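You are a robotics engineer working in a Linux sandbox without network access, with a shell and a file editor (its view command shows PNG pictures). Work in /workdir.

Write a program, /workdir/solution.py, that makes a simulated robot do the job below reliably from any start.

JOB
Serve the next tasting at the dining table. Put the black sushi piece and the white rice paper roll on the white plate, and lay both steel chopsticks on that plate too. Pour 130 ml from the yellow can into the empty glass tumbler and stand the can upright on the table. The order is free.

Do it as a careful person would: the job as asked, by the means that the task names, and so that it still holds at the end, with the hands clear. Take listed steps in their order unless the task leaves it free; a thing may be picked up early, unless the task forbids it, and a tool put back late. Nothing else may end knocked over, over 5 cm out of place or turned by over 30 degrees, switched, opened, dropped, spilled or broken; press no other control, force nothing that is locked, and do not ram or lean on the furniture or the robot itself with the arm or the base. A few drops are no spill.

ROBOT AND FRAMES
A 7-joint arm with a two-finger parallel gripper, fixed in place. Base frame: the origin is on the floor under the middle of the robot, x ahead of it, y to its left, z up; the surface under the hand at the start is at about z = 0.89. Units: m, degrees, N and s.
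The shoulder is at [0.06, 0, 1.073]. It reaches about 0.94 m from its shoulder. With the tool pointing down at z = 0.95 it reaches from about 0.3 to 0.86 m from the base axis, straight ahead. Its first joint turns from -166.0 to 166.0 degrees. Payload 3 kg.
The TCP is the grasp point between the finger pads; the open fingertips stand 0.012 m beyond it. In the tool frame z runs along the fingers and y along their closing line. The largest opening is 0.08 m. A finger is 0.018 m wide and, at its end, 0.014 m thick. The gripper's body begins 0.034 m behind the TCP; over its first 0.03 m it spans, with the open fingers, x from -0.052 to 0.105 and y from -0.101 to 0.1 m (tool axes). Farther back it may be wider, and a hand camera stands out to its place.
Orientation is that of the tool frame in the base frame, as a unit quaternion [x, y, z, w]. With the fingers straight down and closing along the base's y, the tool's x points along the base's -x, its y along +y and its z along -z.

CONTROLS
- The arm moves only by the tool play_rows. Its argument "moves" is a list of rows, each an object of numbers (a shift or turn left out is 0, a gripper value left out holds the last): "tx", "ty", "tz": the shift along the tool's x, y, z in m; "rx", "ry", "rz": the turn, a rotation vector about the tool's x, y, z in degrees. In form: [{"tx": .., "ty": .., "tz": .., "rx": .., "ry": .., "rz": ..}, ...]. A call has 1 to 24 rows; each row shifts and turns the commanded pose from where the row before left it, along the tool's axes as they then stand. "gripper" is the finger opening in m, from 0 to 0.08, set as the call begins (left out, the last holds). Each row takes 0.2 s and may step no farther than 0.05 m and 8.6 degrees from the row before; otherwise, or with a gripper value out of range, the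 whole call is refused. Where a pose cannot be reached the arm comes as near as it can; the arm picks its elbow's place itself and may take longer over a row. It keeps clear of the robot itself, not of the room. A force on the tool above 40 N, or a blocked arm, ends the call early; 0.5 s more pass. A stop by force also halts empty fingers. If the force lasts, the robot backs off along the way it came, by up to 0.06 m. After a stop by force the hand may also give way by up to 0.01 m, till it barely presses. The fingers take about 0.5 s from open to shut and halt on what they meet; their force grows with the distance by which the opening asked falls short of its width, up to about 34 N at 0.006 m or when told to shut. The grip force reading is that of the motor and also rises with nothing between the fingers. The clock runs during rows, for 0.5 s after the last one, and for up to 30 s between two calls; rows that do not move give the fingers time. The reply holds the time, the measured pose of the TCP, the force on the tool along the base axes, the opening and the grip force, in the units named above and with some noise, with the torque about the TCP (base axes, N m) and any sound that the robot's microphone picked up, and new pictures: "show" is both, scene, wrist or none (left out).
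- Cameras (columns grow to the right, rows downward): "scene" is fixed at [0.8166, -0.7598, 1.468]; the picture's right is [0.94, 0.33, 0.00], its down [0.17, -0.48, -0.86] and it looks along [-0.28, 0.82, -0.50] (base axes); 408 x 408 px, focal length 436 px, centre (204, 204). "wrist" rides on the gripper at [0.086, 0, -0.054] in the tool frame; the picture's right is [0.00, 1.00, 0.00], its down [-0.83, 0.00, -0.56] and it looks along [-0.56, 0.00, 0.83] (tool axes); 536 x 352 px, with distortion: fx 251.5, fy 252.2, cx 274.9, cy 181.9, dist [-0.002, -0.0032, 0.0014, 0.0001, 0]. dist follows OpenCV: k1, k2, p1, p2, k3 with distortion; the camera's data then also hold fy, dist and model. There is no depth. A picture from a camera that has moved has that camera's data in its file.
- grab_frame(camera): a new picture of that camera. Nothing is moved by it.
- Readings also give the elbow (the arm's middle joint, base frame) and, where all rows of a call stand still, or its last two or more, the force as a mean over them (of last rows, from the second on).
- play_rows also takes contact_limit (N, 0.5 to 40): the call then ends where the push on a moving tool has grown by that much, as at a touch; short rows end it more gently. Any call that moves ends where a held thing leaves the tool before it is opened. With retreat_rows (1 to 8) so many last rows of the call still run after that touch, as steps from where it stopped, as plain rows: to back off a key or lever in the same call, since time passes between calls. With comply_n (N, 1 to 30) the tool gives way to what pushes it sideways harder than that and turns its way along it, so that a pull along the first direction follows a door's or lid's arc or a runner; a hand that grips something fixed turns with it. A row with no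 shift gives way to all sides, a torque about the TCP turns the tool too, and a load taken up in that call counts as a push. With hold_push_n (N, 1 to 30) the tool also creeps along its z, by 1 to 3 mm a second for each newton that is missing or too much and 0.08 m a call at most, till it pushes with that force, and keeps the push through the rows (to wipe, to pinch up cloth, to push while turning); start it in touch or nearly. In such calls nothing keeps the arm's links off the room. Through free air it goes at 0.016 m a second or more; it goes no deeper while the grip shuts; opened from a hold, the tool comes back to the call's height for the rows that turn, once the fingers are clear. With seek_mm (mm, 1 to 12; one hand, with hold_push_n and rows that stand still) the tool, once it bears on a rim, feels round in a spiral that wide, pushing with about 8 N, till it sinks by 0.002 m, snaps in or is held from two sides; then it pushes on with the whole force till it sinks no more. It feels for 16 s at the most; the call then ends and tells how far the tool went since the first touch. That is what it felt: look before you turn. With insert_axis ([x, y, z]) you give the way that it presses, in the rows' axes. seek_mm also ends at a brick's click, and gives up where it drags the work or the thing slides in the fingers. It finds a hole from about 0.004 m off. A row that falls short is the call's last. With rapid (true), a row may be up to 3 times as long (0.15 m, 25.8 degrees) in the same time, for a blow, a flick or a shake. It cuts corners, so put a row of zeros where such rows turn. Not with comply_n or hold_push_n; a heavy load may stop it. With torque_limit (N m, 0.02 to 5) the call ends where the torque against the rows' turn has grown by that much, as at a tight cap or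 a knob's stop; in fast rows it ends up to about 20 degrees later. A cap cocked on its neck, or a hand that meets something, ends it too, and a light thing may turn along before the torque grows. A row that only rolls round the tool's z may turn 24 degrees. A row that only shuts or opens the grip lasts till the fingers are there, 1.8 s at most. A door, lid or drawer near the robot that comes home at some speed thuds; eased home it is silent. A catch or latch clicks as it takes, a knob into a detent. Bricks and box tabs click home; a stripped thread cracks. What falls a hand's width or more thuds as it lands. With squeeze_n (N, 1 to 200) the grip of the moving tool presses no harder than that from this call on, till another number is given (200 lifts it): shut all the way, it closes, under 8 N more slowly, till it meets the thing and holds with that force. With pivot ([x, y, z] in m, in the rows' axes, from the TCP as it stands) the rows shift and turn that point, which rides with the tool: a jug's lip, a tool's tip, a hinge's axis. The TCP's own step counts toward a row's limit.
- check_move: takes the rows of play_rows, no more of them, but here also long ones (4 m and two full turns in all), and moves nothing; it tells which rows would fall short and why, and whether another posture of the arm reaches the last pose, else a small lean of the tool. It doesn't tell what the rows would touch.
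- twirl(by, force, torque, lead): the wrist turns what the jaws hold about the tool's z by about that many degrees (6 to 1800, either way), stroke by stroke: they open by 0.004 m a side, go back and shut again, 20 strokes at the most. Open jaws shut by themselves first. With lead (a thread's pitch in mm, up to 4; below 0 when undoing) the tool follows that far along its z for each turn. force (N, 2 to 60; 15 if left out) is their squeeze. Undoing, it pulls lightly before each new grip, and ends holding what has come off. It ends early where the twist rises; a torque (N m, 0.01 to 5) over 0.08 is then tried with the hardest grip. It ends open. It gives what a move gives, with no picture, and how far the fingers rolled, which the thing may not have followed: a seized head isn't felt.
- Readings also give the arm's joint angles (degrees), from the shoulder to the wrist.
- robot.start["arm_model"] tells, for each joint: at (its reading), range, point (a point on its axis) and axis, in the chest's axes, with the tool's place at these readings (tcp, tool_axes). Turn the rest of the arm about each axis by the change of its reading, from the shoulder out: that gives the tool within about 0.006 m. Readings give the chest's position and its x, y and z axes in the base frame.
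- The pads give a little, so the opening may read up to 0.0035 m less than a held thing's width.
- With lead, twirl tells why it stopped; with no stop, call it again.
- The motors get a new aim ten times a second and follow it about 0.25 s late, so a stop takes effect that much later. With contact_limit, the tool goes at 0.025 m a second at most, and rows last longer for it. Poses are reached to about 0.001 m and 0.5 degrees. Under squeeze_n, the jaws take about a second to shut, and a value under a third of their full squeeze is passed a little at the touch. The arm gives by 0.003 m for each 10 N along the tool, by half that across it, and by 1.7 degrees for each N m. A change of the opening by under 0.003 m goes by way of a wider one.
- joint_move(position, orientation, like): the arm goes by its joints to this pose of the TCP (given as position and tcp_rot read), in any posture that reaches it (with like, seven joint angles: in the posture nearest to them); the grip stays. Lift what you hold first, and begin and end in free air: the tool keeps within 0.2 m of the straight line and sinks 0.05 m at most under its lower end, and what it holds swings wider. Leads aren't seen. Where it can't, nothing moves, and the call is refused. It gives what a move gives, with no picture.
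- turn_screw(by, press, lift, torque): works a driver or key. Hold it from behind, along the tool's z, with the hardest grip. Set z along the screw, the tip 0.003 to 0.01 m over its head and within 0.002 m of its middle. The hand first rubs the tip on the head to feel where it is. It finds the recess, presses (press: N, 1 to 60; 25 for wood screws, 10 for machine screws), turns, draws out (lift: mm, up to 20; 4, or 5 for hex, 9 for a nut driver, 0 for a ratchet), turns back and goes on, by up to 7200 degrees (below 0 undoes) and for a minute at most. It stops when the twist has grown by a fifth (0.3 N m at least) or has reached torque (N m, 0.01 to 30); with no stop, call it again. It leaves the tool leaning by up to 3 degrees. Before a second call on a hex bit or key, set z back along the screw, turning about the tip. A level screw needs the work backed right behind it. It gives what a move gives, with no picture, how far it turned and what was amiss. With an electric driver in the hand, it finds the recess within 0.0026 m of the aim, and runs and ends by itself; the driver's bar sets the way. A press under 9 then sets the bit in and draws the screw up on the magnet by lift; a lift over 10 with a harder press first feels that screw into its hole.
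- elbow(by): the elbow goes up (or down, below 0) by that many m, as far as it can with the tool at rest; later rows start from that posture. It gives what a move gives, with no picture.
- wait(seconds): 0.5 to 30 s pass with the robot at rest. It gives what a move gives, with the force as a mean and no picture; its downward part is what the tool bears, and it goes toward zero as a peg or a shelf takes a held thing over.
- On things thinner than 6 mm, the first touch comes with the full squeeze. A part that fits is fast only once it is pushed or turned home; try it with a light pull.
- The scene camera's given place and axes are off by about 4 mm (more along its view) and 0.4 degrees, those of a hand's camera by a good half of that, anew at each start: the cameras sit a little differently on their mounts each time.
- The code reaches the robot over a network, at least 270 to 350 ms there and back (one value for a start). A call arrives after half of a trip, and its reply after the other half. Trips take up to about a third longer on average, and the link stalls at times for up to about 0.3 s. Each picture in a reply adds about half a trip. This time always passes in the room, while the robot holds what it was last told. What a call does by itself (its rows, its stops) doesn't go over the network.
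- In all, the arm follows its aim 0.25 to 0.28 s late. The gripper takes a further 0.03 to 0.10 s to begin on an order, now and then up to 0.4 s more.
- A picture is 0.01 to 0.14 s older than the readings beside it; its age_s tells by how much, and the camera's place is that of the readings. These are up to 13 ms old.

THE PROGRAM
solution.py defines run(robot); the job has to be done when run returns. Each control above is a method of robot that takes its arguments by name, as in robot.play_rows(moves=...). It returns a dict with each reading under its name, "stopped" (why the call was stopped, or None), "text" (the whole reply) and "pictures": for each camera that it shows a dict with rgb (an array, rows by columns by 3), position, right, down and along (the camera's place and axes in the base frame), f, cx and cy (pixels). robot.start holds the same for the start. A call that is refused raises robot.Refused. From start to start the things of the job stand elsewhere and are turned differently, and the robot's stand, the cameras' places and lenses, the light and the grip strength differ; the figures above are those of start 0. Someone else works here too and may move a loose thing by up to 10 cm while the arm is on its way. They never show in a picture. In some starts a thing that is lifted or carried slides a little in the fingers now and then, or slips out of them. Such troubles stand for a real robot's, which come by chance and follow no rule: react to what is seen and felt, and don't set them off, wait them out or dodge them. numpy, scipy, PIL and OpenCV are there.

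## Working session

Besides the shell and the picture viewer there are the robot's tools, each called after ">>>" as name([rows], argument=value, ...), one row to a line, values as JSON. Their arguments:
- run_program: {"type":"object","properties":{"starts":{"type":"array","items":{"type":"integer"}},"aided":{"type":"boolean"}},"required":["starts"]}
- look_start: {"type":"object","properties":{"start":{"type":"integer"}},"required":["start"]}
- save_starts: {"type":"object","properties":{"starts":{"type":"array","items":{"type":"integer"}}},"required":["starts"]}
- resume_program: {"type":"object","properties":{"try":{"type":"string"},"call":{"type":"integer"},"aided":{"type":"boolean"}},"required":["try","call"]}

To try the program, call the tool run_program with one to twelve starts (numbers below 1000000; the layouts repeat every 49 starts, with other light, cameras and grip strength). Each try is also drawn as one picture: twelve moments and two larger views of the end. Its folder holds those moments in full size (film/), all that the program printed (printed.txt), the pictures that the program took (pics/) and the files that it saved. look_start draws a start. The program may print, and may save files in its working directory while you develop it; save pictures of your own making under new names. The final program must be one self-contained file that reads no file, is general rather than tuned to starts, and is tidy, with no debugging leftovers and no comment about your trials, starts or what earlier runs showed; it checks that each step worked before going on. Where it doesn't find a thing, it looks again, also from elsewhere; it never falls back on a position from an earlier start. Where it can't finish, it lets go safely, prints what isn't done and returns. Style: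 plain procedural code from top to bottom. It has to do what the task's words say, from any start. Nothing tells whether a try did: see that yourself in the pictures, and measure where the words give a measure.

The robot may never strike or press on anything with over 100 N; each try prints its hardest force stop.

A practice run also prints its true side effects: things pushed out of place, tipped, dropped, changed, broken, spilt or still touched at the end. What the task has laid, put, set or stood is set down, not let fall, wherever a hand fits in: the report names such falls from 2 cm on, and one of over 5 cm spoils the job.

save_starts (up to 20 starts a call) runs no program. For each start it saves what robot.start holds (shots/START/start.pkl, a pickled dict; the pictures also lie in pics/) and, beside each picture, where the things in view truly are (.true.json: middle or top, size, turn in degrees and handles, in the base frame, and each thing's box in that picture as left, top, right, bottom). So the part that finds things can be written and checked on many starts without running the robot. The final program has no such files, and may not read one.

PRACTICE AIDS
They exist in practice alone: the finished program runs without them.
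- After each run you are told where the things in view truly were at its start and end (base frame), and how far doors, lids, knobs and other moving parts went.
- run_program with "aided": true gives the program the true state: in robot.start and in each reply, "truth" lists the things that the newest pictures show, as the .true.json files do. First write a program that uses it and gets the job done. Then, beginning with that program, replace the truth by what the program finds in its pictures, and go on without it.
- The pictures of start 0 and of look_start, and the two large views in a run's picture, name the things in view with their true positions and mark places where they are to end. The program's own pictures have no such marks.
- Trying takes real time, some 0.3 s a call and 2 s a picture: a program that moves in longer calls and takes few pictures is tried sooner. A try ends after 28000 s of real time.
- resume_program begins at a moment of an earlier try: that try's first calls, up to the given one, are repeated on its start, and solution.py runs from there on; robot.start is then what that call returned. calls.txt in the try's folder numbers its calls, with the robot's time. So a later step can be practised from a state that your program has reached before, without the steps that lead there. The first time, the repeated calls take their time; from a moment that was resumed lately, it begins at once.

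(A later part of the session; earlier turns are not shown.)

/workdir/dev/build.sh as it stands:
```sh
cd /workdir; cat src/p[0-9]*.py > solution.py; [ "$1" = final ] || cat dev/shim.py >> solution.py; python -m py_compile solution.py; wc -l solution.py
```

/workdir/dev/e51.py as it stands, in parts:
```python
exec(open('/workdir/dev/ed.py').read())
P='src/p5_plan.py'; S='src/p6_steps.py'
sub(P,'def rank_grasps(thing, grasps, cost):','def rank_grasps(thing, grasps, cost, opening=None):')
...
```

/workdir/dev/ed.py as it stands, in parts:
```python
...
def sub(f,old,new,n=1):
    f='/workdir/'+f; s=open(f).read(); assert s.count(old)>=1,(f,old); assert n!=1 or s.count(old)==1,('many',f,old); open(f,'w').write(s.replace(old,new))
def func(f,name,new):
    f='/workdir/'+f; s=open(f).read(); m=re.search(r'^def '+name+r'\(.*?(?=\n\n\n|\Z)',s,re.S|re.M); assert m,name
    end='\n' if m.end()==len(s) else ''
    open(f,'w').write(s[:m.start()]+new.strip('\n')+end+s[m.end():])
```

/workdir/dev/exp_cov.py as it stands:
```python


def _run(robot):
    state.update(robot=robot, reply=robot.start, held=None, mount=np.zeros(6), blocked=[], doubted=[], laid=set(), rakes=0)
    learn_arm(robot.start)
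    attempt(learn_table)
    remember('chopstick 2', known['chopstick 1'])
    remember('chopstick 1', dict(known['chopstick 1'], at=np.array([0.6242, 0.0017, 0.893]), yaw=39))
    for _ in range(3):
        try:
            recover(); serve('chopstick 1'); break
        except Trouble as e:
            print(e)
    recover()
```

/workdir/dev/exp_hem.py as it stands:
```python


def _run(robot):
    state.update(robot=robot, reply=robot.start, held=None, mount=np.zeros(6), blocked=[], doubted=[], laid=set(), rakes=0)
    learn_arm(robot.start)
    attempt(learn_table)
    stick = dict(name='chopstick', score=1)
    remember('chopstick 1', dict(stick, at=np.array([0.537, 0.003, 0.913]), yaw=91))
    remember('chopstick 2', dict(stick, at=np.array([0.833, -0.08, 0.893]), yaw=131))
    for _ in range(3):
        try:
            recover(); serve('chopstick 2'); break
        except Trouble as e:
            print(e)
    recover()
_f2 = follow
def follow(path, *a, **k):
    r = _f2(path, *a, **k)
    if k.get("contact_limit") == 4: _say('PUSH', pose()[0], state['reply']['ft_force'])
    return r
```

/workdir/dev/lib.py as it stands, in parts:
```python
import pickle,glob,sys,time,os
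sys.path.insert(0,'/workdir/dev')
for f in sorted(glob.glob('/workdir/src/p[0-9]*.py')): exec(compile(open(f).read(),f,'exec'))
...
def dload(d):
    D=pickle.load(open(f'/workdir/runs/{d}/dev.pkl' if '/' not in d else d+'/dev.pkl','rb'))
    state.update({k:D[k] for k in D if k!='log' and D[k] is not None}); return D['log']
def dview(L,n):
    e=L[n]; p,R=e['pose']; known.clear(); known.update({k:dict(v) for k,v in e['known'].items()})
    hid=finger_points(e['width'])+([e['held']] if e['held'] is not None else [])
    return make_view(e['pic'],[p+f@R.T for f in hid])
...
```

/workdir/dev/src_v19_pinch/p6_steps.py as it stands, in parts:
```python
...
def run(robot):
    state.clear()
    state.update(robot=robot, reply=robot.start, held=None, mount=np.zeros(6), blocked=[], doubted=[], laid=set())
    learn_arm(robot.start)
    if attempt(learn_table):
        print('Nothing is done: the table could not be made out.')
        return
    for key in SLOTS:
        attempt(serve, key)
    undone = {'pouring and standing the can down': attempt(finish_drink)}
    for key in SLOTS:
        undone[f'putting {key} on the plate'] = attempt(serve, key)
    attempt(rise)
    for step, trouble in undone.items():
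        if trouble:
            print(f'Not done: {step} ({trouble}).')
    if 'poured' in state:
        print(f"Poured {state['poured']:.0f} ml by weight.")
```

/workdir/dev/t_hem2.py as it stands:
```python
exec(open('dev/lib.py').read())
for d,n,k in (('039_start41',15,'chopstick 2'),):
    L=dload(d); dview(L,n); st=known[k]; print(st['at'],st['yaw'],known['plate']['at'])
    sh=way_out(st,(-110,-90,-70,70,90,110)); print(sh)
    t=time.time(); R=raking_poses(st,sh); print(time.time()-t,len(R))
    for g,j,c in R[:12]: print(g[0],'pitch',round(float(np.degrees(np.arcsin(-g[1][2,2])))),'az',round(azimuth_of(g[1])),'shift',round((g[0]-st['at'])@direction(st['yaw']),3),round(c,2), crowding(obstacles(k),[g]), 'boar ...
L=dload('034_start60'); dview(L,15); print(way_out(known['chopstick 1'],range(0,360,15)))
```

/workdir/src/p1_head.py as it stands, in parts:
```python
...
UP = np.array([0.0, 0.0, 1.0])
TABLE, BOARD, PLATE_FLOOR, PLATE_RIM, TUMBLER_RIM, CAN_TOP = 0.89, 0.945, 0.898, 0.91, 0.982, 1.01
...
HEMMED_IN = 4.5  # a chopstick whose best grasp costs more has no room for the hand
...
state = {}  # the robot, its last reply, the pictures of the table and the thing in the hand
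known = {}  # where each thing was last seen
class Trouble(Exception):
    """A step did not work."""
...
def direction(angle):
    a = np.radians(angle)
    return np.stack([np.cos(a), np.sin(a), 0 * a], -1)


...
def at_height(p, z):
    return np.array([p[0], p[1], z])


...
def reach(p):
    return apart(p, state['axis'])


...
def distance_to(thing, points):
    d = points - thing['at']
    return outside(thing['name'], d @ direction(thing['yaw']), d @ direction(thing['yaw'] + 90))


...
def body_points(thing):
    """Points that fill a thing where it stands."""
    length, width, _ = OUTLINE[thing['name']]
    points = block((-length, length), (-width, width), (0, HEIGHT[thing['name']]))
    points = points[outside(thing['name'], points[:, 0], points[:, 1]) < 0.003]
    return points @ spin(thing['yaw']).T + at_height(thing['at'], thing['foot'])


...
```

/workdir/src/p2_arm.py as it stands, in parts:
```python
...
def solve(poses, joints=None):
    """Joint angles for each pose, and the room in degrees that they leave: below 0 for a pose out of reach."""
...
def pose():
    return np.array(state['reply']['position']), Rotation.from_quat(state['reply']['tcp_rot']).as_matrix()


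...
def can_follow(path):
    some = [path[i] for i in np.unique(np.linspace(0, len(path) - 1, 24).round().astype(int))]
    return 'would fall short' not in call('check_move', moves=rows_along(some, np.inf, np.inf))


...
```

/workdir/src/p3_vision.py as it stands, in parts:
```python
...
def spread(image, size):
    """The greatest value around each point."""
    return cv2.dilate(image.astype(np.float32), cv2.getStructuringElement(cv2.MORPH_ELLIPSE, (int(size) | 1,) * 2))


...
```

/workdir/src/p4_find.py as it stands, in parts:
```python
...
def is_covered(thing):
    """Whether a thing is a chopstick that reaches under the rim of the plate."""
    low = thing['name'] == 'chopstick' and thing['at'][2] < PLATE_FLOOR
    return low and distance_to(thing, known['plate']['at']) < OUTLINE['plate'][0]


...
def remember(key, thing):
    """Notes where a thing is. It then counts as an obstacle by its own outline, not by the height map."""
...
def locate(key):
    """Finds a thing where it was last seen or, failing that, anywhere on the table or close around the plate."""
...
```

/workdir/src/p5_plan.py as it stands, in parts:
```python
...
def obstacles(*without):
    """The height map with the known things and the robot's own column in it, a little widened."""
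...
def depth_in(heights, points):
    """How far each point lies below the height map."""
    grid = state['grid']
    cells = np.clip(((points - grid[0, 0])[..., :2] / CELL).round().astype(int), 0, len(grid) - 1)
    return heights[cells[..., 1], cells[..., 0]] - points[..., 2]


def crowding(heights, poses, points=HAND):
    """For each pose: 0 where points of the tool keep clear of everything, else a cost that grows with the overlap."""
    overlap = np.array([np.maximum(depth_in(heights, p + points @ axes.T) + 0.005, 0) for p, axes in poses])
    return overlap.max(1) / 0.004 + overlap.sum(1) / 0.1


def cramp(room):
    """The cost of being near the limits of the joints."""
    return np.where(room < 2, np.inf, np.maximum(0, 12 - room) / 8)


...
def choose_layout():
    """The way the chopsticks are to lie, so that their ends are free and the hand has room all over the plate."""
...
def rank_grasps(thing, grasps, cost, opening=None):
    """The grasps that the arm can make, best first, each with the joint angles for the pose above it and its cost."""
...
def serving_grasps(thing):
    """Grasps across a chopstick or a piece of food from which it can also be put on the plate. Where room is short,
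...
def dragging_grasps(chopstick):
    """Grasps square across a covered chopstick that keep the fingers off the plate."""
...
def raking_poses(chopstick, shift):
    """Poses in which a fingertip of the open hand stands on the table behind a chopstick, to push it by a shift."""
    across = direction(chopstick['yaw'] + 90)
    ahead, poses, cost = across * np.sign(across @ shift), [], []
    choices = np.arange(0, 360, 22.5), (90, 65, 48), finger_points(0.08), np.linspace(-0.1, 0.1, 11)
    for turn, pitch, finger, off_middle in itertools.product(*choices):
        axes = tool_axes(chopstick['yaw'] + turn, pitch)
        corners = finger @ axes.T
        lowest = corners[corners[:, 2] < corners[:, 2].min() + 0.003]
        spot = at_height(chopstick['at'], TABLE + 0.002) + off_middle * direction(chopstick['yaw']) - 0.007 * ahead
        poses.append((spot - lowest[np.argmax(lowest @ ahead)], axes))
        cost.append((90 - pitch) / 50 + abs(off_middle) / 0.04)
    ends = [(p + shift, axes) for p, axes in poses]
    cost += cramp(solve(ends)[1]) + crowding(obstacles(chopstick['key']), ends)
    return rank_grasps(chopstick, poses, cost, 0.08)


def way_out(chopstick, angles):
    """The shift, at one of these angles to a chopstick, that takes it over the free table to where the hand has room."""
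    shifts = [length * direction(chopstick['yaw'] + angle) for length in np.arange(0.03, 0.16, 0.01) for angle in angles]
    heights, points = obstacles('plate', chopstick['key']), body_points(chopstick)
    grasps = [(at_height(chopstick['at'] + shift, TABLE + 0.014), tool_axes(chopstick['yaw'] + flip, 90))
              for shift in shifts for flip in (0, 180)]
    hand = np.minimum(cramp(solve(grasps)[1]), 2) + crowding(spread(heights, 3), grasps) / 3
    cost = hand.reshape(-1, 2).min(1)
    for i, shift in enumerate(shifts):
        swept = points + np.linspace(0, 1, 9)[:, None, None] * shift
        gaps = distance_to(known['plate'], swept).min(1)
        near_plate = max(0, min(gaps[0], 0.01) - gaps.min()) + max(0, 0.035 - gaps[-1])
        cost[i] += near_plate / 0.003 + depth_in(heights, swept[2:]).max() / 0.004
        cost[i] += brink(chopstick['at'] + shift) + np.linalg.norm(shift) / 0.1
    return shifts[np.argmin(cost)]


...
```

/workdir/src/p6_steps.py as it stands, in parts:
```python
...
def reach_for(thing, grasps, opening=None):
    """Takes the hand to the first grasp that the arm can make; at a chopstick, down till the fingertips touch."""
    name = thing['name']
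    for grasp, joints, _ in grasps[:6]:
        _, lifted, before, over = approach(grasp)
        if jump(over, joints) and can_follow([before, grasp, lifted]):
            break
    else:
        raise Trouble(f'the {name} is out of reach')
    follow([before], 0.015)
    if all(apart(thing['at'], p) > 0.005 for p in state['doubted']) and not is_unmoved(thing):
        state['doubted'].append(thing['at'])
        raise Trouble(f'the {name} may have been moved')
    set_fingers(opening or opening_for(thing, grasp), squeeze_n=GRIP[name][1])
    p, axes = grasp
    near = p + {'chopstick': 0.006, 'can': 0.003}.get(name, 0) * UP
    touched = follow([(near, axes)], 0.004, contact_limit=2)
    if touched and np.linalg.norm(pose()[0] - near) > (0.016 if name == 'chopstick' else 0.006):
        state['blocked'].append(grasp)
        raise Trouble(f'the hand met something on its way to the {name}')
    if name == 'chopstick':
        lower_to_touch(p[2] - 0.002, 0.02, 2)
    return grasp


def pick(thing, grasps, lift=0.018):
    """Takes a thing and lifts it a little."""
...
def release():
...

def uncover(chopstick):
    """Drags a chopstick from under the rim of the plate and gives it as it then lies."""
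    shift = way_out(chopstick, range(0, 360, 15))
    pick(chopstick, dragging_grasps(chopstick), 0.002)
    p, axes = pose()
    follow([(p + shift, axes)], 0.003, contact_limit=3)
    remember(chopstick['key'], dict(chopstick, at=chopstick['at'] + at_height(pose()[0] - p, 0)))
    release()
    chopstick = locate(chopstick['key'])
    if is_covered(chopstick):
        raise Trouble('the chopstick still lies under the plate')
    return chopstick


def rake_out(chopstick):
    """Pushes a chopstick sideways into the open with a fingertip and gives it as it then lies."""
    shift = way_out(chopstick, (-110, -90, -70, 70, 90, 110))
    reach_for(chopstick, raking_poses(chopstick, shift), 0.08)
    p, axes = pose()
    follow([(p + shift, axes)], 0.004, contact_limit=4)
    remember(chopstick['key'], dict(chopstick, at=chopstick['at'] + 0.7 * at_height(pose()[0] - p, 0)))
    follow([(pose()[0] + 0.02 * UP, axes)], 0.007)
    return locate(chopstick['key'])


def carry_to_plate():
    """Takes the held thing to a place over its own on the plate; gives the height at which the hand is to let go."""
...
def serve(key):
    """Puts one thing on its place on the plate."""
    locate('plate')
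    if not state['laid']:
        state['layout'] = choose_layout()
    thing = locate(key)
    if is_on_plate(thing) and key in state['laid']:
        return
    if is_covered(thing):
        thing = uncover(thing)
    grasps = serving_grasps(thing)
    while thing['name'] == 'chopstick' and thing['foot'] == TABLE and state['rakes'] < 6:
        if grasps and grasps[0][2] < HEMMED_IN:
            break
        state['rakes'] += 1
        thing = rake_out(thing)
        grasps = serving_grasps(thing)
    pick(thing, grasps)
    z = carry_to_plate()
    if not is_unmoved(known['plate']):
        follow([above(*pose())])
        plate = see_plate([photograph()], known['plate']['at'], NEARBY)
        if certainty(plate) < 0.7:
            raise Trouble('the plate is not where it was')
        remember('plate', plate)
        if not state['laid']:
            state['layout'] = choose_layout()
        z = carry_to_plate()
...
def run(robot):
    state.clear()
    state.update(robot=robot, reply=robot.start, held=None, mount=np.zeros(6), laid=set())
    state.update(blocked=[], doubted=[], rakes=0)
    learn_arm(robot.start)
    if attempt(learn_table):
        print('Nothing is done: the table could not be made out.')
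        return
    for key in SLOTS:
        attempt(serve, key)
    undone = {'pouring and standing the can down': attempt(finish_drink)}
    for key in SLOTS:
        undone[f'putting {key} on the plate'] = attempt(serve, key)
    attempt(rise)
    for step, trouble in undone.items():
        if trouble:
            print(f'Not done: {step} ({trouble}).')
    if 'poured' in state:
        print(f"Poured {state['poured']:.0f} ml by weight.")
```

```bash
cd /workdir; grep -A22 -E "TROUBLE in pick the fingers did not" runs/031_start58/log.txt | cut -c1-170 | head -40; echo; for f in runs/0{2[4-9],3[0-5]}*/log.txt; do awk -v f=$f '/locate (chop|sushi|roll|can)/{last=$0; if(w){print "   next:",substr($0,1,100); w=0}} /serving_grasps/{sg=$0} /lower_to_touch/{lt=$0} /did not get hold/{print f; print "   ",substr(last,1,100); print "   ",sg; print "   ",lt; print "   ",$0; w=1}' $f; done; cat runs/036_start39/printed.txt runs/037_start43/printed.txt
```

```text
 240.1 TROUBLE in pick the fingers did not get hold of the chopstick [ 0.8995 -0.1948  0.9081] 0.0791
 252.3    see_plate [2v n25] plate [0.4619 0.1495] yaw 0 sc 0.81
 252.3 locate plate -> plate [0.4619 0.1495] yaw 0 sc 0.81 [0.534  0.2364 1.1156] 0.0791 
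 260.3    see_chopstick [2v n27] chopstick [ 0.9079 -0.2043] yaw 131 sc 0.74
 260.3 locate chopstick 2 -> chopstick 2 [ 0.9079 -0.2043] yaw 131 sc 0.74 [ 0.8264 -0.1969  1.1196] 0.0791 
 260.3 serving_grasps 112 ([0.887, -0.222, 0.906], 70, 146, 1.34)
 275.9    see_chopstick [1v n28] chopstick [ 0.9048 -0.2019] yaw 131 sc 0.54
 275.9    see_chopstick [1v n28] chopstick [ 0.9016 -0.1984] yaw 131 sc 0.54
 275.9 is_unmoved chopstick 2 [ 0.9079 -0.2043] yaw 131 sc 0.74 -> True [ 0.8732 -0.204   0.9677] 0.0791 
 293.9 lower_to_touch 0.904354492739362 0.02 2 -> None [ 0.8877 -0.223   0.9047] 0.0791 
 302.5 pick chopstick 2 [ 0.9079 -0.2043] yaw 131 sc 0.74 <112> -> None [ 0.8877 -0.2236  0.9229] 0.0038 12.4
 334.2 carry <2> -> 0 [0.4293 0.1436 0.9507] 0.0038 
 334.2    see_plate [1v n29] plate [0.4617 0.1489] yaw 0 sc 0.61
 334.2    see_plate [1v n29] plate [0.4617 0.1489] yaw 0 sc 0.61
 334.2 is_unmoved plate [0.4619 0.1495] yaw 0 sc 0.81 -> True [0.4293 0.1436 0.9507] 0.0038 
 341.4 lower_to_touch 0.9249000000000002 0.016 1.5 -> None [0.4285 0.1453 0.9248] 0.0038 
 356.7    see_chopstick [2v n31] chopstick [0.4303 0.1452] yaw 94 sc 0.63
 356.7 locate chopstick 2 -> chopstick 2 [0.4303 0.1452] yaw 94 sc 0.63 [0.5206 0.1331 1.12  ] 0.0799 
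 356.7 serve chopstick 2 -> None [0.5206 0.1331 1.12  ] 0.0799 
 370.2    see_plate [2v n33] plate [0.4616 0.1496] yaw 0 sc 0.77
 370.2 locate plate -> plate [0.4616 0.1496] yaw 0 sc 0.77 [0.5085 0.252  1.1158] 0.0799 
 377.5    see_sushi [2v n35] sushi [0.7607 0.1516] yaw 100 sc 1.22
 377.5 locate sushi -> sushi [0.7607 0.1516] yaw 100 sc 1.22 [0.6899 0.1373 1.1231] 0.0799 

runs/024_start14/log.txt
     193.8 locate chopstick 2 -> chopstick 2 [0.5222 0.1251] yaw 119 sc 0.81 [0.5882 0.1905 1.1194] 0.07
     193.8 serving_grasps 695 ([0.508, 0.095, 0.906], 70, -73, 1.61)
     224.7 lower_to_touch 0.904354492739362 0.02 2 -> None [0.5092 0.0947 0.9047] 0.0797 
     235.6 TROUBLE in pick the fingers did not get hold of the chopstick [0.5101 0.0947 0.908 ] 0.0798
   next:  252.3 locate chopstick 2 -> chopstick 2 [0.5039 0.118 ] yaw 113 sc 0.80 [0.6036 0.0785 1.1198] 0.07
runs/024_start9/log.txt
     183.7 locate chopstick 2 -> chopstick 2 [ 0.9203 -0.1944] yaw 123 sc 0.75 [ 0.8233 -0.192   1.1198]
     183.7 serving_grasps 64 ([0.899, -0.195, 0.906], 70, 161, 2.33)
     214.6 lower_to_touch 0.904354492739362 0.02 2 -> None [ 0.9    -0.1954  0.9046] 0.0793 
     223.7 TROUBLE in pick the fingers did not get hold of the chopstick [ 0.9006 -0.1947  0.9086] 0.0789
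   next:  243.1 locate chopstick 2 -> chopstick 2 [ 0.9054 -0.2064] yaw 123 sc 0.73 [ 0.826  -0.1982  1.1195]
runs/029_start21/log.txt
     187.0 locate chopstick 2 -> chopstick 2 [ 0.4791 -0.5926] yaw 177 sc 0.64 [ 0.555  -0.5345  1.1197]
     187.0 serving_grasps 630 ([0.479, -0.593, 0.904], 90, 52, 0.0)
     221.1 lower_to_touch 0.902 0.02 2 -> None [ 0.4797 -0.5927  0.9024] 0.0298 
     227.0 TROUBLE in pick the fingers did not get hold of the chopstick [ 0.4798 -0.5925  0.9024] 0.0301
   next:  271.8 locate chopstick 2 -> chopstick 2 [ 0.4829 -0.5296] yaw 174 sc 0.83 [ 0.4258 -0.46    1.1203]
runs/029_start54/log.txt
      80.9 locate chopstick 1 -> chopstick 1 [ 0.6005 -0.0722] yaw 53 sc 0.77 [ 0.6588 -0.1438  1.1205] 
      80.9 serving_grasps 698 ([0.6, -0.072, 0.904], 90, 60, 0.0)
     117.0 lower_to_touch 0.902 0.02 2 -> None [ 0.6009 -0.0731  0.9025] 0.0301 
     123.4 TROUBLE in pick the fingers did not get hold of the chopstick [ 0.6009 -0.0732  0.9026] 0.0301
   next:  169.2 locate chopstick 1 -> chopstick 1 [ 0.6467 -0.1439] yaw 47 sc 0.77 [ 0.5592 -0.1672  1.1203] 
runs/031_start51/log.txt
      84.5 locate chopstick 1 -> chopstick 1 [ 0.3443 -0.6781] yaw 123 sc 0.78 [ 0.4312 -0.6381  1.1202]
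      84.5 serving_grasps 537 ([0.344, -0.678, 0.904], 90, 10, 0.0)
     121.3 lower_to_touch 0.902 0.02 2 -> None [ 0.3434 -0.6782  0.9024] 0.0309 
     127.5 TROUBLE in pick the fingers did not get hold of the chopstick [ 0.3432 -0.6784  0.9024] 0.03
   next:  177.7 locate chopstick 1 -> chopstick 1 [ 0.3152 -0.7485] yaw 122 sc 0.81 [ 0.2845 -0.6561  1.1198]
runs/031_start58/log.txt
     196.9 locate chopstick 2 -> chopstick 2 [ 0.9199 -0.1936] yaw 123 sc 0.75 [ 0.8233 -0.1948  1.1198]
     196.9 serving_grasps 67 ([0.898, -0.194, 0.906], 70, 161, 2.33)
     230.8 lower_to_touch 0.904354492739362 0.02 2 -> None [ 0.899  -0.1944  0.9046] 0.08 
     240.1 TROUBLE in pick the fingers did not get hold of the chopstick [ 0.8995 -0.1948  0.9081] 0.0791
   next:  260.3 locate chopstick 2 -> chopstick 2 [ 0.9079 -0.2043] yaw 131 sc 0.74 [ 0.8264 -0.1969  1.1196]
runs/031_start60/log.txt
      82.6 locate chopstick 1 -> chopstick 1 [0.6242 0.0017] yaw 39 sc 0.80 [0.5433 0.0501 1.1193] 0.080
      82.6 serving_grasps 713 ([0.624, 0.002, 0.904], 90, 39, 0.0)
     118.5 lower_to_touch 0.902 0.02 2 -> None [0.6258 0.0015 0.9137] 0.0304 
     129.0 TROUBLE in pick the fingers did not get hold of the chopstick [0.6264 0.0013 0.9166] 0.03
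   next:  536.1 locate chopstick 1 -> chopstick 1 [0.5987 0.5376] yaw 50 sc 0.51 [0.5237 0.4491 1.1203] 0.079
runs/031_start67/log.txt
      81.0 locate chopstick 1 -> chopstick 1 [0.6389 0.0105] yaw 19 sc 0.73 [0.7058 0.0794 1.1199] 0.080
      81.0 serving_grasps 703 ([0.639, 0.01, 0.904], 90, 198, 0.0)
     119.3 lower_to_touch 0.902 0.02 2 -> None [0.6394 0.0098 0.9023] 0.0304 
     125.5 TROUBLE in pick the fingers did not get hold of the chopstick [0.6394 0.0099 0.9024] 0.0298
   next:  174.4 locate chopstick 1 -> chopstick 1 [ 0.6599 -0.0573] yaw 23 sc 0.75 [ 0.6303 -0.1437  1.1196] 
runs/035_start60/log.txt
      64.5 locate chopstick 1 -> chopstick 1 [0.6253 0.0019] yaw 39 sc 0.75 [ 0.6911 -0.0645  1.1198] 0.
      64.5 serving_grasps 714 ([0.625, 0.002, 0.904], 90, 39, 0.0)
      92.6 lower_to_touch 0.902 0.02 2 -> None [0.625  0.0016 0.9024] 0.0303 
      98.8 TROUBLE in pick the fingers did not get hold of the chopstick [0.6251 0.0023 0.9024] 0.0301
   next:  139.8 locate chopstick 1 -> chopstick 1 [0.7026 0.0172] yaw 39 sc 0.66 [ 0.6392 -0.0545  1.1195] 0.
Trouble: the fingers did not get hold of the chopstick.
Poured 131 ml by weight.
Trouble: the fingers did not get hold of the chopstick.
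Poured 128 ml by weight.
```

```bash
cd /workdir; cat > dev/e52.py <<'EOF'
exec(open('/workdir/dev/ed.py').read())
P='src/p5_plan.py'; S='src/p6_steps.py'
sub(P,'''        poses.append((spot - lowest[np.argmax(lowest @ ahead)], axes))
        cost.append((90 - pitch) / 50 + abs(off_middle) / 0.04)
''','''        p = spot - lowest[np.argmax(lowest @ ahead)]
        gap = min(distance_to(known[key], p + lowest).min() for key in ('plate', 'board'))
        poses.append((p, axes))
        cost.append((90 - pitch) / 50 + abs(off_middle) / 0.04 + max(0, 0.008 - gap) / 0.0004)
''')
sub(P,'''    cost += cramp(solve(ends)[1]) + crowding(obstacles(chopstick['key']), ends)
    return rank_grasps(chopstick, poses, cost, 0.08)''','''    at_end = cramp(solve(ends)[1]) + crowding(obstacles(chopstick['key']), ends)
    return rank_grasps(chopstick, poses, np.array(cost) + at_end, 0.08)''')
sub(P,'''    """The shift, at one of these angles to a chopstick, that takes it over the free table to where the hand has room."""
    shifts = [length * direction(chopstick['yaw'] + angle) for length in np.arange(0.03, 0.16, 0.01) for angle in angles]
''','''    """The shift, at one of these angles to a chopstick, that takes it over the table to where the hand has room."""
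    lengths = np.arange(0.03, 0.16, 0.01)
    shifts = [length * direction(chopstick['yaw'] + angle) for length in lengths for angle in angles]
''')
func(S,'uncover','''
def uncover(chopstick):
    """Drags a chopstick from under the rim of the plate."""
    shift = way_out(chopstick, range(0, 360, 15))
    pick(chopstick, dragging_grasps(chopstick), 0.002)
    p, axes = pose()
    follow([(p + shift, axes)], 0.003, contact_limit=3)
    remember(chopstick['key'], dict(chopstick, at=chopstick['at'] + at_height(pose()[0] - p, 0)))
    release()
''')
func(S,'rake_out','''
def rake_out(chopstick, most):
    """Pushes a chopstick sideways into the open with a fingertip. Tells whether a way was found at up to that cost."""
    shift = way_out(chopstick, (-110, -90, -70, 70, 90, 110))
    poses = [option for option in raking_poses(chopstick, shift) if option[2] < most]
    if not poses:
        return False
    reach_for(chopstick, poses, 0.08)
    p, axes = pose()
    follow([(p + shift, axes)], 0.004, contact_limit=4)
    remember(chopstick['key'], dict(chopstick, at=chopstick['at'] + 0.7 * at_height(pose()[0] - p, 0)))
    follow([(pose()[0] + 0.02 * UP, axes)], 0.007)
    return True


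def take(thing):
    """Picks a thing up to serve it. A chopstick that leaves the hand no room is first moved into the open."""
    for _ in range(4):
        if is_covered(thing):
            uncover(thing)
        else:
            grasps = serving_grasps(thing)
            cost = grasps[0][2] if grasps else np.inf
            hemmed_in = thing['name'] == 'chopstick' and thing['foot'] == TABLE and cost > HEMMED_IN
            if not hemmed_in or not rake_out(thing, cost):
                pick(thing, grasps)
                return
        thing = locate(thing['key'])
    raise Trouble('the chopstick could not be moved into the open')
''')
s=open('/workdir/'+S).read(); a=s.index("    if is_covered(thing):\n        thing = uncover(thing)"); b=s.index("    z = carry_to_plate()\n    if not is_unmoved")
open('/workdir/'+S,'w').write(s[:a]+"    take(thing)\n"+s[b:])
sub(S,"laid=set())\n    state.update(blocked=[], doubted=[], rakes=0)","blocked=[], doubted=[], laid=set())")
sub(S,'''can_follow([before, grasp, lifted]):
            break
''','''can_follow([before, grasp, lifted]):
            break
        state['blocked'].append(grasp)
''')
EOF
python dev/e52.py; sed -i 's/, rakes=0)/)/' dev/exp_hem.py dev/exp_cov.py; python dev/t_hem2.py; awk 'length>120' src/*.py
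cat > dev/t_hem5.py <<'EOF'
exec(open('dev/lib.py').read())
rng=np.random.default_rng(int(sys.argv[2]))
d=sys.argv[1]
L=dload(d); dview(L,14); state['layout']=choose_layout()
keys=[k for k in known if k.startswith('chop') and known[k]['foot']==TABLE]
base={k:dict(known[k]) for k in keys}
n=0
while n<14:
    k=keys[rng.integers(len(keys))]
    for o in keys: known[o]=dict(base[o])
    st=dict(base[k],at=base[k]['at']+rng.uniform(.05,.12)*direction(rng.uniform(0,360)),yaw=base[k]['yaw']+rng.normal()*5)
    pts=body_points(st)
    if distance_to(known['board'],pts).min()<0.005 or depth_in(-spread(-obstacles('plate',k),5),pts).max()>0.01 or distance_to(st,known['plate']['at'])<0.055: continue
    if distance_to(known['board'],pts).min()>0.08 and not is_covered(st) and reach(st['at'])<.82: continue
    known[k]=st; n+=1
    g=serving_grasps(st); c=g[0][2] if g else np.inf
    out=f"{d} {st['at'][:2]} yaw {st['yaw']:.0f} boardgap {distance_to(known['board'],pts).min():.3f}..{distance_to(known['board'],pts).max():.3f} cov {is_covered(st)} grasp {c:.1f}"
    if is_covered(st):
        D=dragging_grasps(st); out+=f" drag {D[0][2] if D else np.inf:.1f} {way_out(st,range(0,360,15))[:2]}"
    if c>HEMMED_IN:
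        sh=way_out(st,(-110,-90,-70,70,90,110)); R=raking_poses(st,sh); out+=f" rake {R[0][2] if R else np.inf:.1f} {sh[:2]}"
    print(out,flush=True)
EOF
nproc; for r in 035_start57 035_start60 035_start83 039_start41; do OMP_NUM_THREADS=1 timeout 200 python dev/t_hem5.py $r 1 > dev/o_$r.txt 2>&1 & done; wait; cat dev/o_0*.txt
```

```text
[ 0.8348 -0.0828  0.893 ] 130.95000000000002 [0.4804 0.0035 0.91  ]
[-0.0755 -0.0655  0.    ]
0.7214257717132568 526
[ 0.917  -0.1921  0.9069] pitch 48 az 18 shift -0.136 5.35 [0.] board gap 0.1411
[ 0.8692 -0.1371  0.9069] pitch 48 az 63 shift -0.064 17.94 [14.6045] board gap 0.0902
[ 0.8561 -0.122   0.9069] pitch 48 az 63 shift -0.044 22.14 [19.296] board gap 0.0722
[ 0.9006 -0.1501  0.9069] pitch 48 az 41 shift -0.094 23.16 [21.3206] board gap 0.1059
[ 0.9138 -0.1652  0.9069] pitch 48 az 41 shift -0.114 23.66 [21.3206] board gap 0.1251
[0.7604 0.0115 0.9069] pitch 48 az 41 shift 0.12 25.87 [5.4452] board gap -0.024
[ 0.7735 -0.0036  0.9069] pitch 48 az 41 shift 0.1 26.28 [3.0748] board gap -0.0208
[ 0.843  -0.1069  0.9069] pitch 48 az 63 shift -0.024 28.55 [26.211] board gap 0.0552
[ 0.9039 -0.177   0.9069] pitch 48 az 18 shift -0.116 30.24 [26.4416] board gap 0.1217
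[ 0.8299 -0.0918  0.9069] pitch 48 az 63 shift -0.004 30.71 [28.871] board gap 0.0404
[ 0.8908 -0.1619  0.9069] pitch 48 az 18 shift -0.096 33.01 [30.6492] board gap 0.1026
[ 0.7816 -0.0681  0.9069] pitch 48 az -27 shift 0.046 37.01 [15.6483] board gap -0.0127
[ 0.0442 -0.0543  0.    ]
2
035_start57 [0.6597 0.0005] yaw 61 boardgap 0.013..0.240 cov False grasp 0.0
035_start57 [ 0.6749 -0.0759] yaw 68 boardgap 0.065..0.288 cov False grasp 0.0
035_start57 [ 0.6422 -0.0302] yaw 66 boardgap 0.050..0.272 cov False grasp 0.0
035_start57 [ 0.8445 -0.0787] yaw 123 boardgap 0.040..0.257 cov False grasp 29.0 rake 0.5 [-0.0502 -0.0329]
035_start57 [ 0.8753 -0.1747] yaw 120 boardgap 0.134..0.359 cov False grasp 0.9
035_start57 [0.5662 0.0152] yaw 65 boardgap 0.064..0.287 cov False grasp 0.0
035_start57 [ 0.8383 -0.2669] yaw 111 boardgap 0.216..0.440 cov False grasp 0.4
035_start57 [ 0.8723 -0.2292] yaw 115 boardgap 0.184..0.410 cov False grasp 0.8
035_start57 [ 0.6779 -0.0772] yaw 72 boardgap 0.067..0.286 cov False grasp 0.0
035_start57 [ 0.8839 -0.1749] yaw 118 boardgap 0.134..0.363 cov False grasp 0.9
035_start57 [ 0.6503 -0.0421] yaw 67 boardgap 0.055..0.276 cov False grasp 0.0
035_start57 [ 0.6169 -0.0081] yaw 60 boardgap 0.047..0.274 cov False grasp 0.0
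035_start57 [ 0.8549 -0.2547] yaw 111 boardgap 0.205..0.431 cov False grasp 0.7
035_start57 [ 0.8257 -0.0958] yaw 119 boardgap 0.055..0.268 cov False grasp 0.8
035_start60 [0.7108 0.0171] yaw 41 boardgap 0.016..0.243 cov False grasp 0.0
035_start60 [0.5815 0.0788] yaw 40 boardgap 0.052..0.279 cov True grasp 2.3 drag 1.1 [ 0.0626 -0.1363]
035_start60 [0.6187 0.0659] yaw 41 boardgap 0.038..0.265 cov False grasp 0.3
035_start60 [ 0.707  -0.0083] yaw 27 boardgap 0.050..0.258 cov False grasp 0.0
035_start60 [0.602  0.1082] yaw 38 boardgap 0.017..0.243 cov True grasp 1.0 drag 0.5 [ 0.0433 -0.055 ]
035_start60 [0.7138 0.0159] yaw 45 boardgap 0.014..0.243 cov False grasp 0.0
035_start60 [ 0.732  -0.0193] yaw 35 boardgap 0.045..0.255 cov False grasp 0.0
035_start60 [0.6861 0.051 ] yaw 40 boardgap 0.006..0.233 cov False grasp 0.0
035_start60 [0.6207 0.0688] yaw 37 boardgap 0.035..0.260 cov False grasp 0.3
035_start60 [0.5565 0.0383] yaw 43 boardgap 0.098..0.327 cov True grasp 3.6 drag 2.0 [ 0.0612 -0.066 ]
035_start60 [0.6101 0.0647] yaw 36 boardgap 0.046..0.270 cov False grasp 1.0
035_start60 [ 0.7411 -0.014 ] yaw 27 boardgap 0.055..0.241 cov False grasp 0.0
035_start60 [ 0.7063 -0.0453] yaw 36 boardgap 0.074..0.292 cov False grasp 0.0
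035_start60 [0.554  0.0664] yaw 41 boardgap 0.079..0.306 cov True grasp 3.8 drag 1.8 [ 0.046  -0.0528]
035_start83 [ 0.7473 -0.1186] yaw 53 boardgap 0.069..0.247 cov False grasp 0.0
035_start83 [ 0.8727 -0.2056] yaw 40 boardgap 0.242..0.306 cov False grasp 0.9
035_start83 [ 0.5899 -0.0013] yaw 37 boardgap 0.011..0.236 cov False grasp 0.0
035_start83 [ 0.8681 -0.2727] yaw 48 boardgap 0.276..0.384 cov False grasp 1.6
035_start83 [ 0.6207 -0.0972] yaw 34 boardgap 0.067..0.288 cov False grasp 0.0
035_start83 [ 0.8705 -0.2666] yaw 52 boardgap 0.265..0.383 cov False grasp 1.6
035_start83 [ 0.5206 -0.0307] yaw 35 boardgap 0.079..0.302 cov False grasp 0.3
035_start83 [ 0.6293 -0.0975] yaw 31 boardgap 0.066..0.282 cov False grasp 0.0
035_start83 [ 0.5711 -0.0184] yaw 32 boardgap 0.039..0.259 cov False grasp 0.0
035_start83 [ 0.6031 -0.0304] yaw 27 boardgap 0.031..0.244 cov False grasp 0.0
035_start83 [ 0.5297 -0.0253] yaw 27 boardgap 0.074..0.288 cov True grasp 0.3 drag 0.1 [ 0.0365 -0.0712]
035_start83 [ 0.5902 -0.0066] yaw 30 boardgap 0.019..0.237 cov False grasp 0.0
035_start83 [ 0.7198 -0.131 ] yaw 55 boardgap 0.064..0.269 cov False grasp 0.0
035_start83 [ 0.6643 -0.0884] yaw 28 boardgap 0.056..0.250 cov False grasp 0.0
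039_start41 [ 0.7422 -0.0217] yaw 133 boardgap 0.020..0.095 cov False grasp 7.4 rake 0.8 [-0.0365 -0.0712]
039_start41 [ 0.8341 -0.1319] yaw 134 boardgap 0.047..0.231 cov False grasp 35.9 rake 0.8 [-0.0266 -0.0538]
039_start41 [ 0.8505 -0.151 ] yaw 129 boardgap 0.047..0.258 cov False grasp 30.5 rake 0.8 [-0.0391 -0.0312]
039_start41 [ 0.7637 -0.0735] yaw 136 boardgap 0.052..0.148 cov False grasp 5.8 rake 0.5 [-0.0539 -0.0263]
039_start41 [ 0.7915 -0.1207] yaw 129 boardgap 0.057..0.207 cov False grasp 1.5
039_start41 [ 0.7488 -0.058 ] yaw 132 boardgap 0.041..0.133 cov False grasp 5.0 rake 0.5 [-0.0447 -0.04  ]
039_start41 [ 0.89   -0.1558] yaw 128 boardgap 0.054..0.282 cov False grasp 95.5 rake 1.1 [-0.0555 -0.0427]
039_start41 [ 0.8695 -0.1376] yaw 131 boardgap 0.034..0.255 cov False grasp 95.0 rake 2.8 [-0.0345 -0.0609]
039_start41 [ 0.8346 -0.1657] yaw 128 boardgap 0.066..0.265 cov False grasp 0.5
039_start41 [ 0.8535 -0.14  ] yaw 128 boardgap 0.036..0.250 cov False grasp 65.2 rake 0.8 [-0.0314 -0.0512]
039_start41 [ 0.8672 -0.124 ] yaw 136 boardgap 0.028..0.242 cov False grasp 98.5 rake 16.4 [-0.0372 -0.0819]
039_start41 [ 0.7234 -0.0604] yaw 129 boardgap 0.055..0.136 cov False grasp 1.6
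039_start41 [ 0.8022 -0.12  ] yaw 126 boardgap 0.043..0.212 cov False grasp 1.9
039_start41 [ 0.8651 -0.1691] yaw 123 boardgap 0.057..0.282 cov False grasp 4.5 rake 0.5 [-0.0336 -0.0216]
```

```bash
cd /workdir; bash dev/build.sh; cat dev/exp_cov.py >> solution.py
```

```text
1570 solution.py
```

>>> resume_program(try="031_start60", call=52, aided=true)

```text
start 60: the program ran to its end; ended at 333 s after 88 calls; force stops 0; side effects: none; picture: runs/041_start60/film.png
truly, at the start (base frame, m): steel chopstick middle [0.766, -0.091, 0.893], turned 33.0 degrees; side plate middle [0.477, 0.095, 0.9], turned 74.0 degrees; steel chopstick middle [0.624, 0.001, 0.893], turned -141.0 degrees; sushi piece middle [0.763, 0.22, 0.958]; rice paper roll middle [0.865, 0.345, 0.966]; sparkling water can middle [0.586, 0.637, 0.95], turned -162.0 degrees; tumbler middle [0.255, 0.242, 0.936], turned 180.0 degrees
truly, at the end (base frame, m): steel chopstick middle [0.766, -0.091, 0.893], turned 33.0 degrees; side plate middle [0.579, 0.05, 0.9], turned 65.0 degrees; steel chopstick middle [0.522, 0.046, 0.913], turned -85.0 degrees; sushi piece middle [0.763, 0.22, 0.958]; rice paper roll middle [0.865, 0.345, 0.966]; sparkling water can middle [0.586, 0.637, 0.95], turned -162.0 degrees; tumbler middle [0.255, 0.242, 0.936], turned 180.0 degrees; pickled cabbage bit middle [0.685, 0.276, 0.948], turned -45.0 degrees; pickled cabbage bit middle [0.618, 0.338, 0.95], turned -45.0 degrees; dessert takeaway box left flap middle [0.92, 0.107, 0.98], turned to 88.0 degrees (shut 0.0, open 100.0); dessert takeaway box front flap middle [0.945, -0.001, 0.982], turned to 100.0 degrees (shut 0.0, open 100.0); bamboo serving board middle [0.773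, 0.372, 0.917], turned -40.0 degrees; chocolate cookie sandwich middle [0.925, 0.278, 0.965]; dessert takeaway box middle [0.988, 0.058, 0.922], turned -36.0 degrees; dessert takeaway box back flap middle [1.027, 0.112, 0.982], turned to 86.0 degrees (shut 0.0, open 100.0)
truly, parts that move: ring pull turns from 0 (shut) to 80 (open) degrees: 16 at the start, 16 to 16 on the way, 16 at the end; dessert takeaway box left flap turns from 0 (shut) to 100 (open) degrees: 88 at the start, 88 to 88 on the way, 88 at the end; dessert takeaway box front flap turns from 0 (shut) to 100 (open) degrees: 100 at the start, 100 to 100 on the way, 100 at the end; dessert takeaway box back flap turns from 0 (shut) to 100 (open) degrees: 86 at the start, 86 to 86 on the way, 86 at the end; lasagne takeaway box left flap turns from 0 (shut) to 100 (open) degrees: 90 at the start, 90 to 90 on the way, 90 at the end; dessert takeaway box right flap turns from 0 (shut) to 100 (open) degrees: 104 at the start, 104 to 104 on the way, 104 at the end; lasagne takeaway box front flap turns from 0 (shut) to 100 (open) degrees: 84 at the start, 84 to 84 on the way, 84 at the end
```

```bash
cd /workdir; cp dev/final_v1.py solution.py; tail -n +10 runs/041_start60/log.txt | cut -c1-200
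```

```text
 194.2    see_plate [2v n12] plate [0.5794 0.0493] yaw 0 sc 0.75
 194.2 locate plate -> plate [0.5794 0.0493] yaw 0 sc 0.75 [0.6715 0.1148 1.1154] 0.0796 
 194.2 choose_layout -> 95.422458474307 [0.6715 0.1148 1.1154] 0.0796 
 199.8    see_chopstick [2v n14] chopstick [0.6275 0.0018] yaw 39 sc 0.50
 199.8 locate chopstick 1 -> chopstick 1 [0.6275 0.0018] yaw 39 sc 0.50 [ 0.6913 -0.0647  1.1201] 0.0796 
 199.8 way_out chopstick 1 [0.6275 0.0018] yaw 39 sc 0.50 range(0, 360, 15) -> [ 0.0442 -0.0543  0.    ] [ 0.6913 -0.0647  1.1201] 0.0796 
 199.8 dragging_grasps 265 ([0.711, 0.07, 0.905], 90, 33, 3.28)
 209.3    see_chopstick [1v n15] chopstick [0.6271 0.0072] yaw 36 sc 0.45
 209.3    see_chopstick [1v n15] chopstick [0.6381 0.0137] yaw 38 sc 0.49
 209.3 is_unmoved chopstick 1 [0.6275 0.0018] yaw 39 sc 0.50 -> True [0.7112 0.0706 0.9697] 0.0796 
 227.9 lower_to_touch 0.903 0.02 2 -> None [0.7112 0.0701 0.9023] 0.0298 
 233.5 pick chopstick 1 [0.6275 0.0018] yaw 39 sc 0.50 <265> 0.002 -> None [0.7116 0.0703 0.9041] 0.0049 13.8
 250.4 uncover chopstick 1 [0.6275 0.0018] yaw 39 sc 0.50 -> None [0.712  0.0138 1.1025] 0.0802 
 255.8    see_chopstick [2v n17] chopstick [ 0.6681 -0.0536] yaw 39 sc 0.81
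 255.8 locate chopstick 1 -> chopstick 1 [ 0.6681 -0.0536] yaw 39 sc 0.81 [ 0.5818 -0.0202  1.12  ] 0.0802 
 255.8 serving_grasps 728 ([0.653, -0.066, 0.904], 90, -109, 0.99)
 270.2    see_chopstick [1v n18] chopstick [ 0.6678 -0.0549] yaw 39 sc 0.69
 270.2    see_chopstick [1v n18] chopstick [ 0.653  -0.0669] yaw 39 sc 0.69
 270.2 is_unmoved chopstick 1 [ 0.6681 -0.0536] yaw 39 sc 0.81 -> True [ 0.6519 -0.0649  0.9701] 0.0802 
 288.5 lower_to_touch 0.902 0.02 2 -> None [ 0.6527 -0.0676  0.9023] 0.0299 
 294.6 pick chopstick 1 [ 0.6681 -0.0536] yaw 39 sc 0.81 <728> -> None [ 0.6529 -0.0681  0.9202] 0.0033 10.4
 305.5 carry <2> -> 0 [0.525  0.0252 0.9431] 0.0033 
 305.5    see_plate [1v n19] plate [0.5794 0.0452] yaw 0 sc 0.27
 305.5    see_plate [1v n19] plate [0.5794 0.0452] yaw 0 sc 0.27
 305.5 is_unmoved plate [0.5794 0.0493] yaw 0 sc 0.75 -> True [0.525  0.0252 0.9431] 0.0033 
 312.1 lower_to_touch 0.9224 0.016 1.5 -> None [0.5242 0.0242 0.922 ] 0.0033 
 327.6    see_chopstick [2v n21] chopstick [0.5256 0.0471] yaw 96 sc 0.57
 327.6 locate chopstick 1 -> chopstick 1 [0.5256 0.0471] yaw 96 sc 0.57 [0.6087 0.0765 1.1204] 0.0799 
 327.6 serve chopstick 1 -> None [0.6087 0.0765 1.1204] 0.0799 
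```

```bash
cd /workdir; cp -r src dev/src_v20; bash dev/build.sh final; cp solution.py dev/final_v2.py; python -m pyflakes solution.py 2>&1 | head; awk 'length>120' solution.py
```

```text
1518 solution.py
python3.13: No module named pyflakes
```

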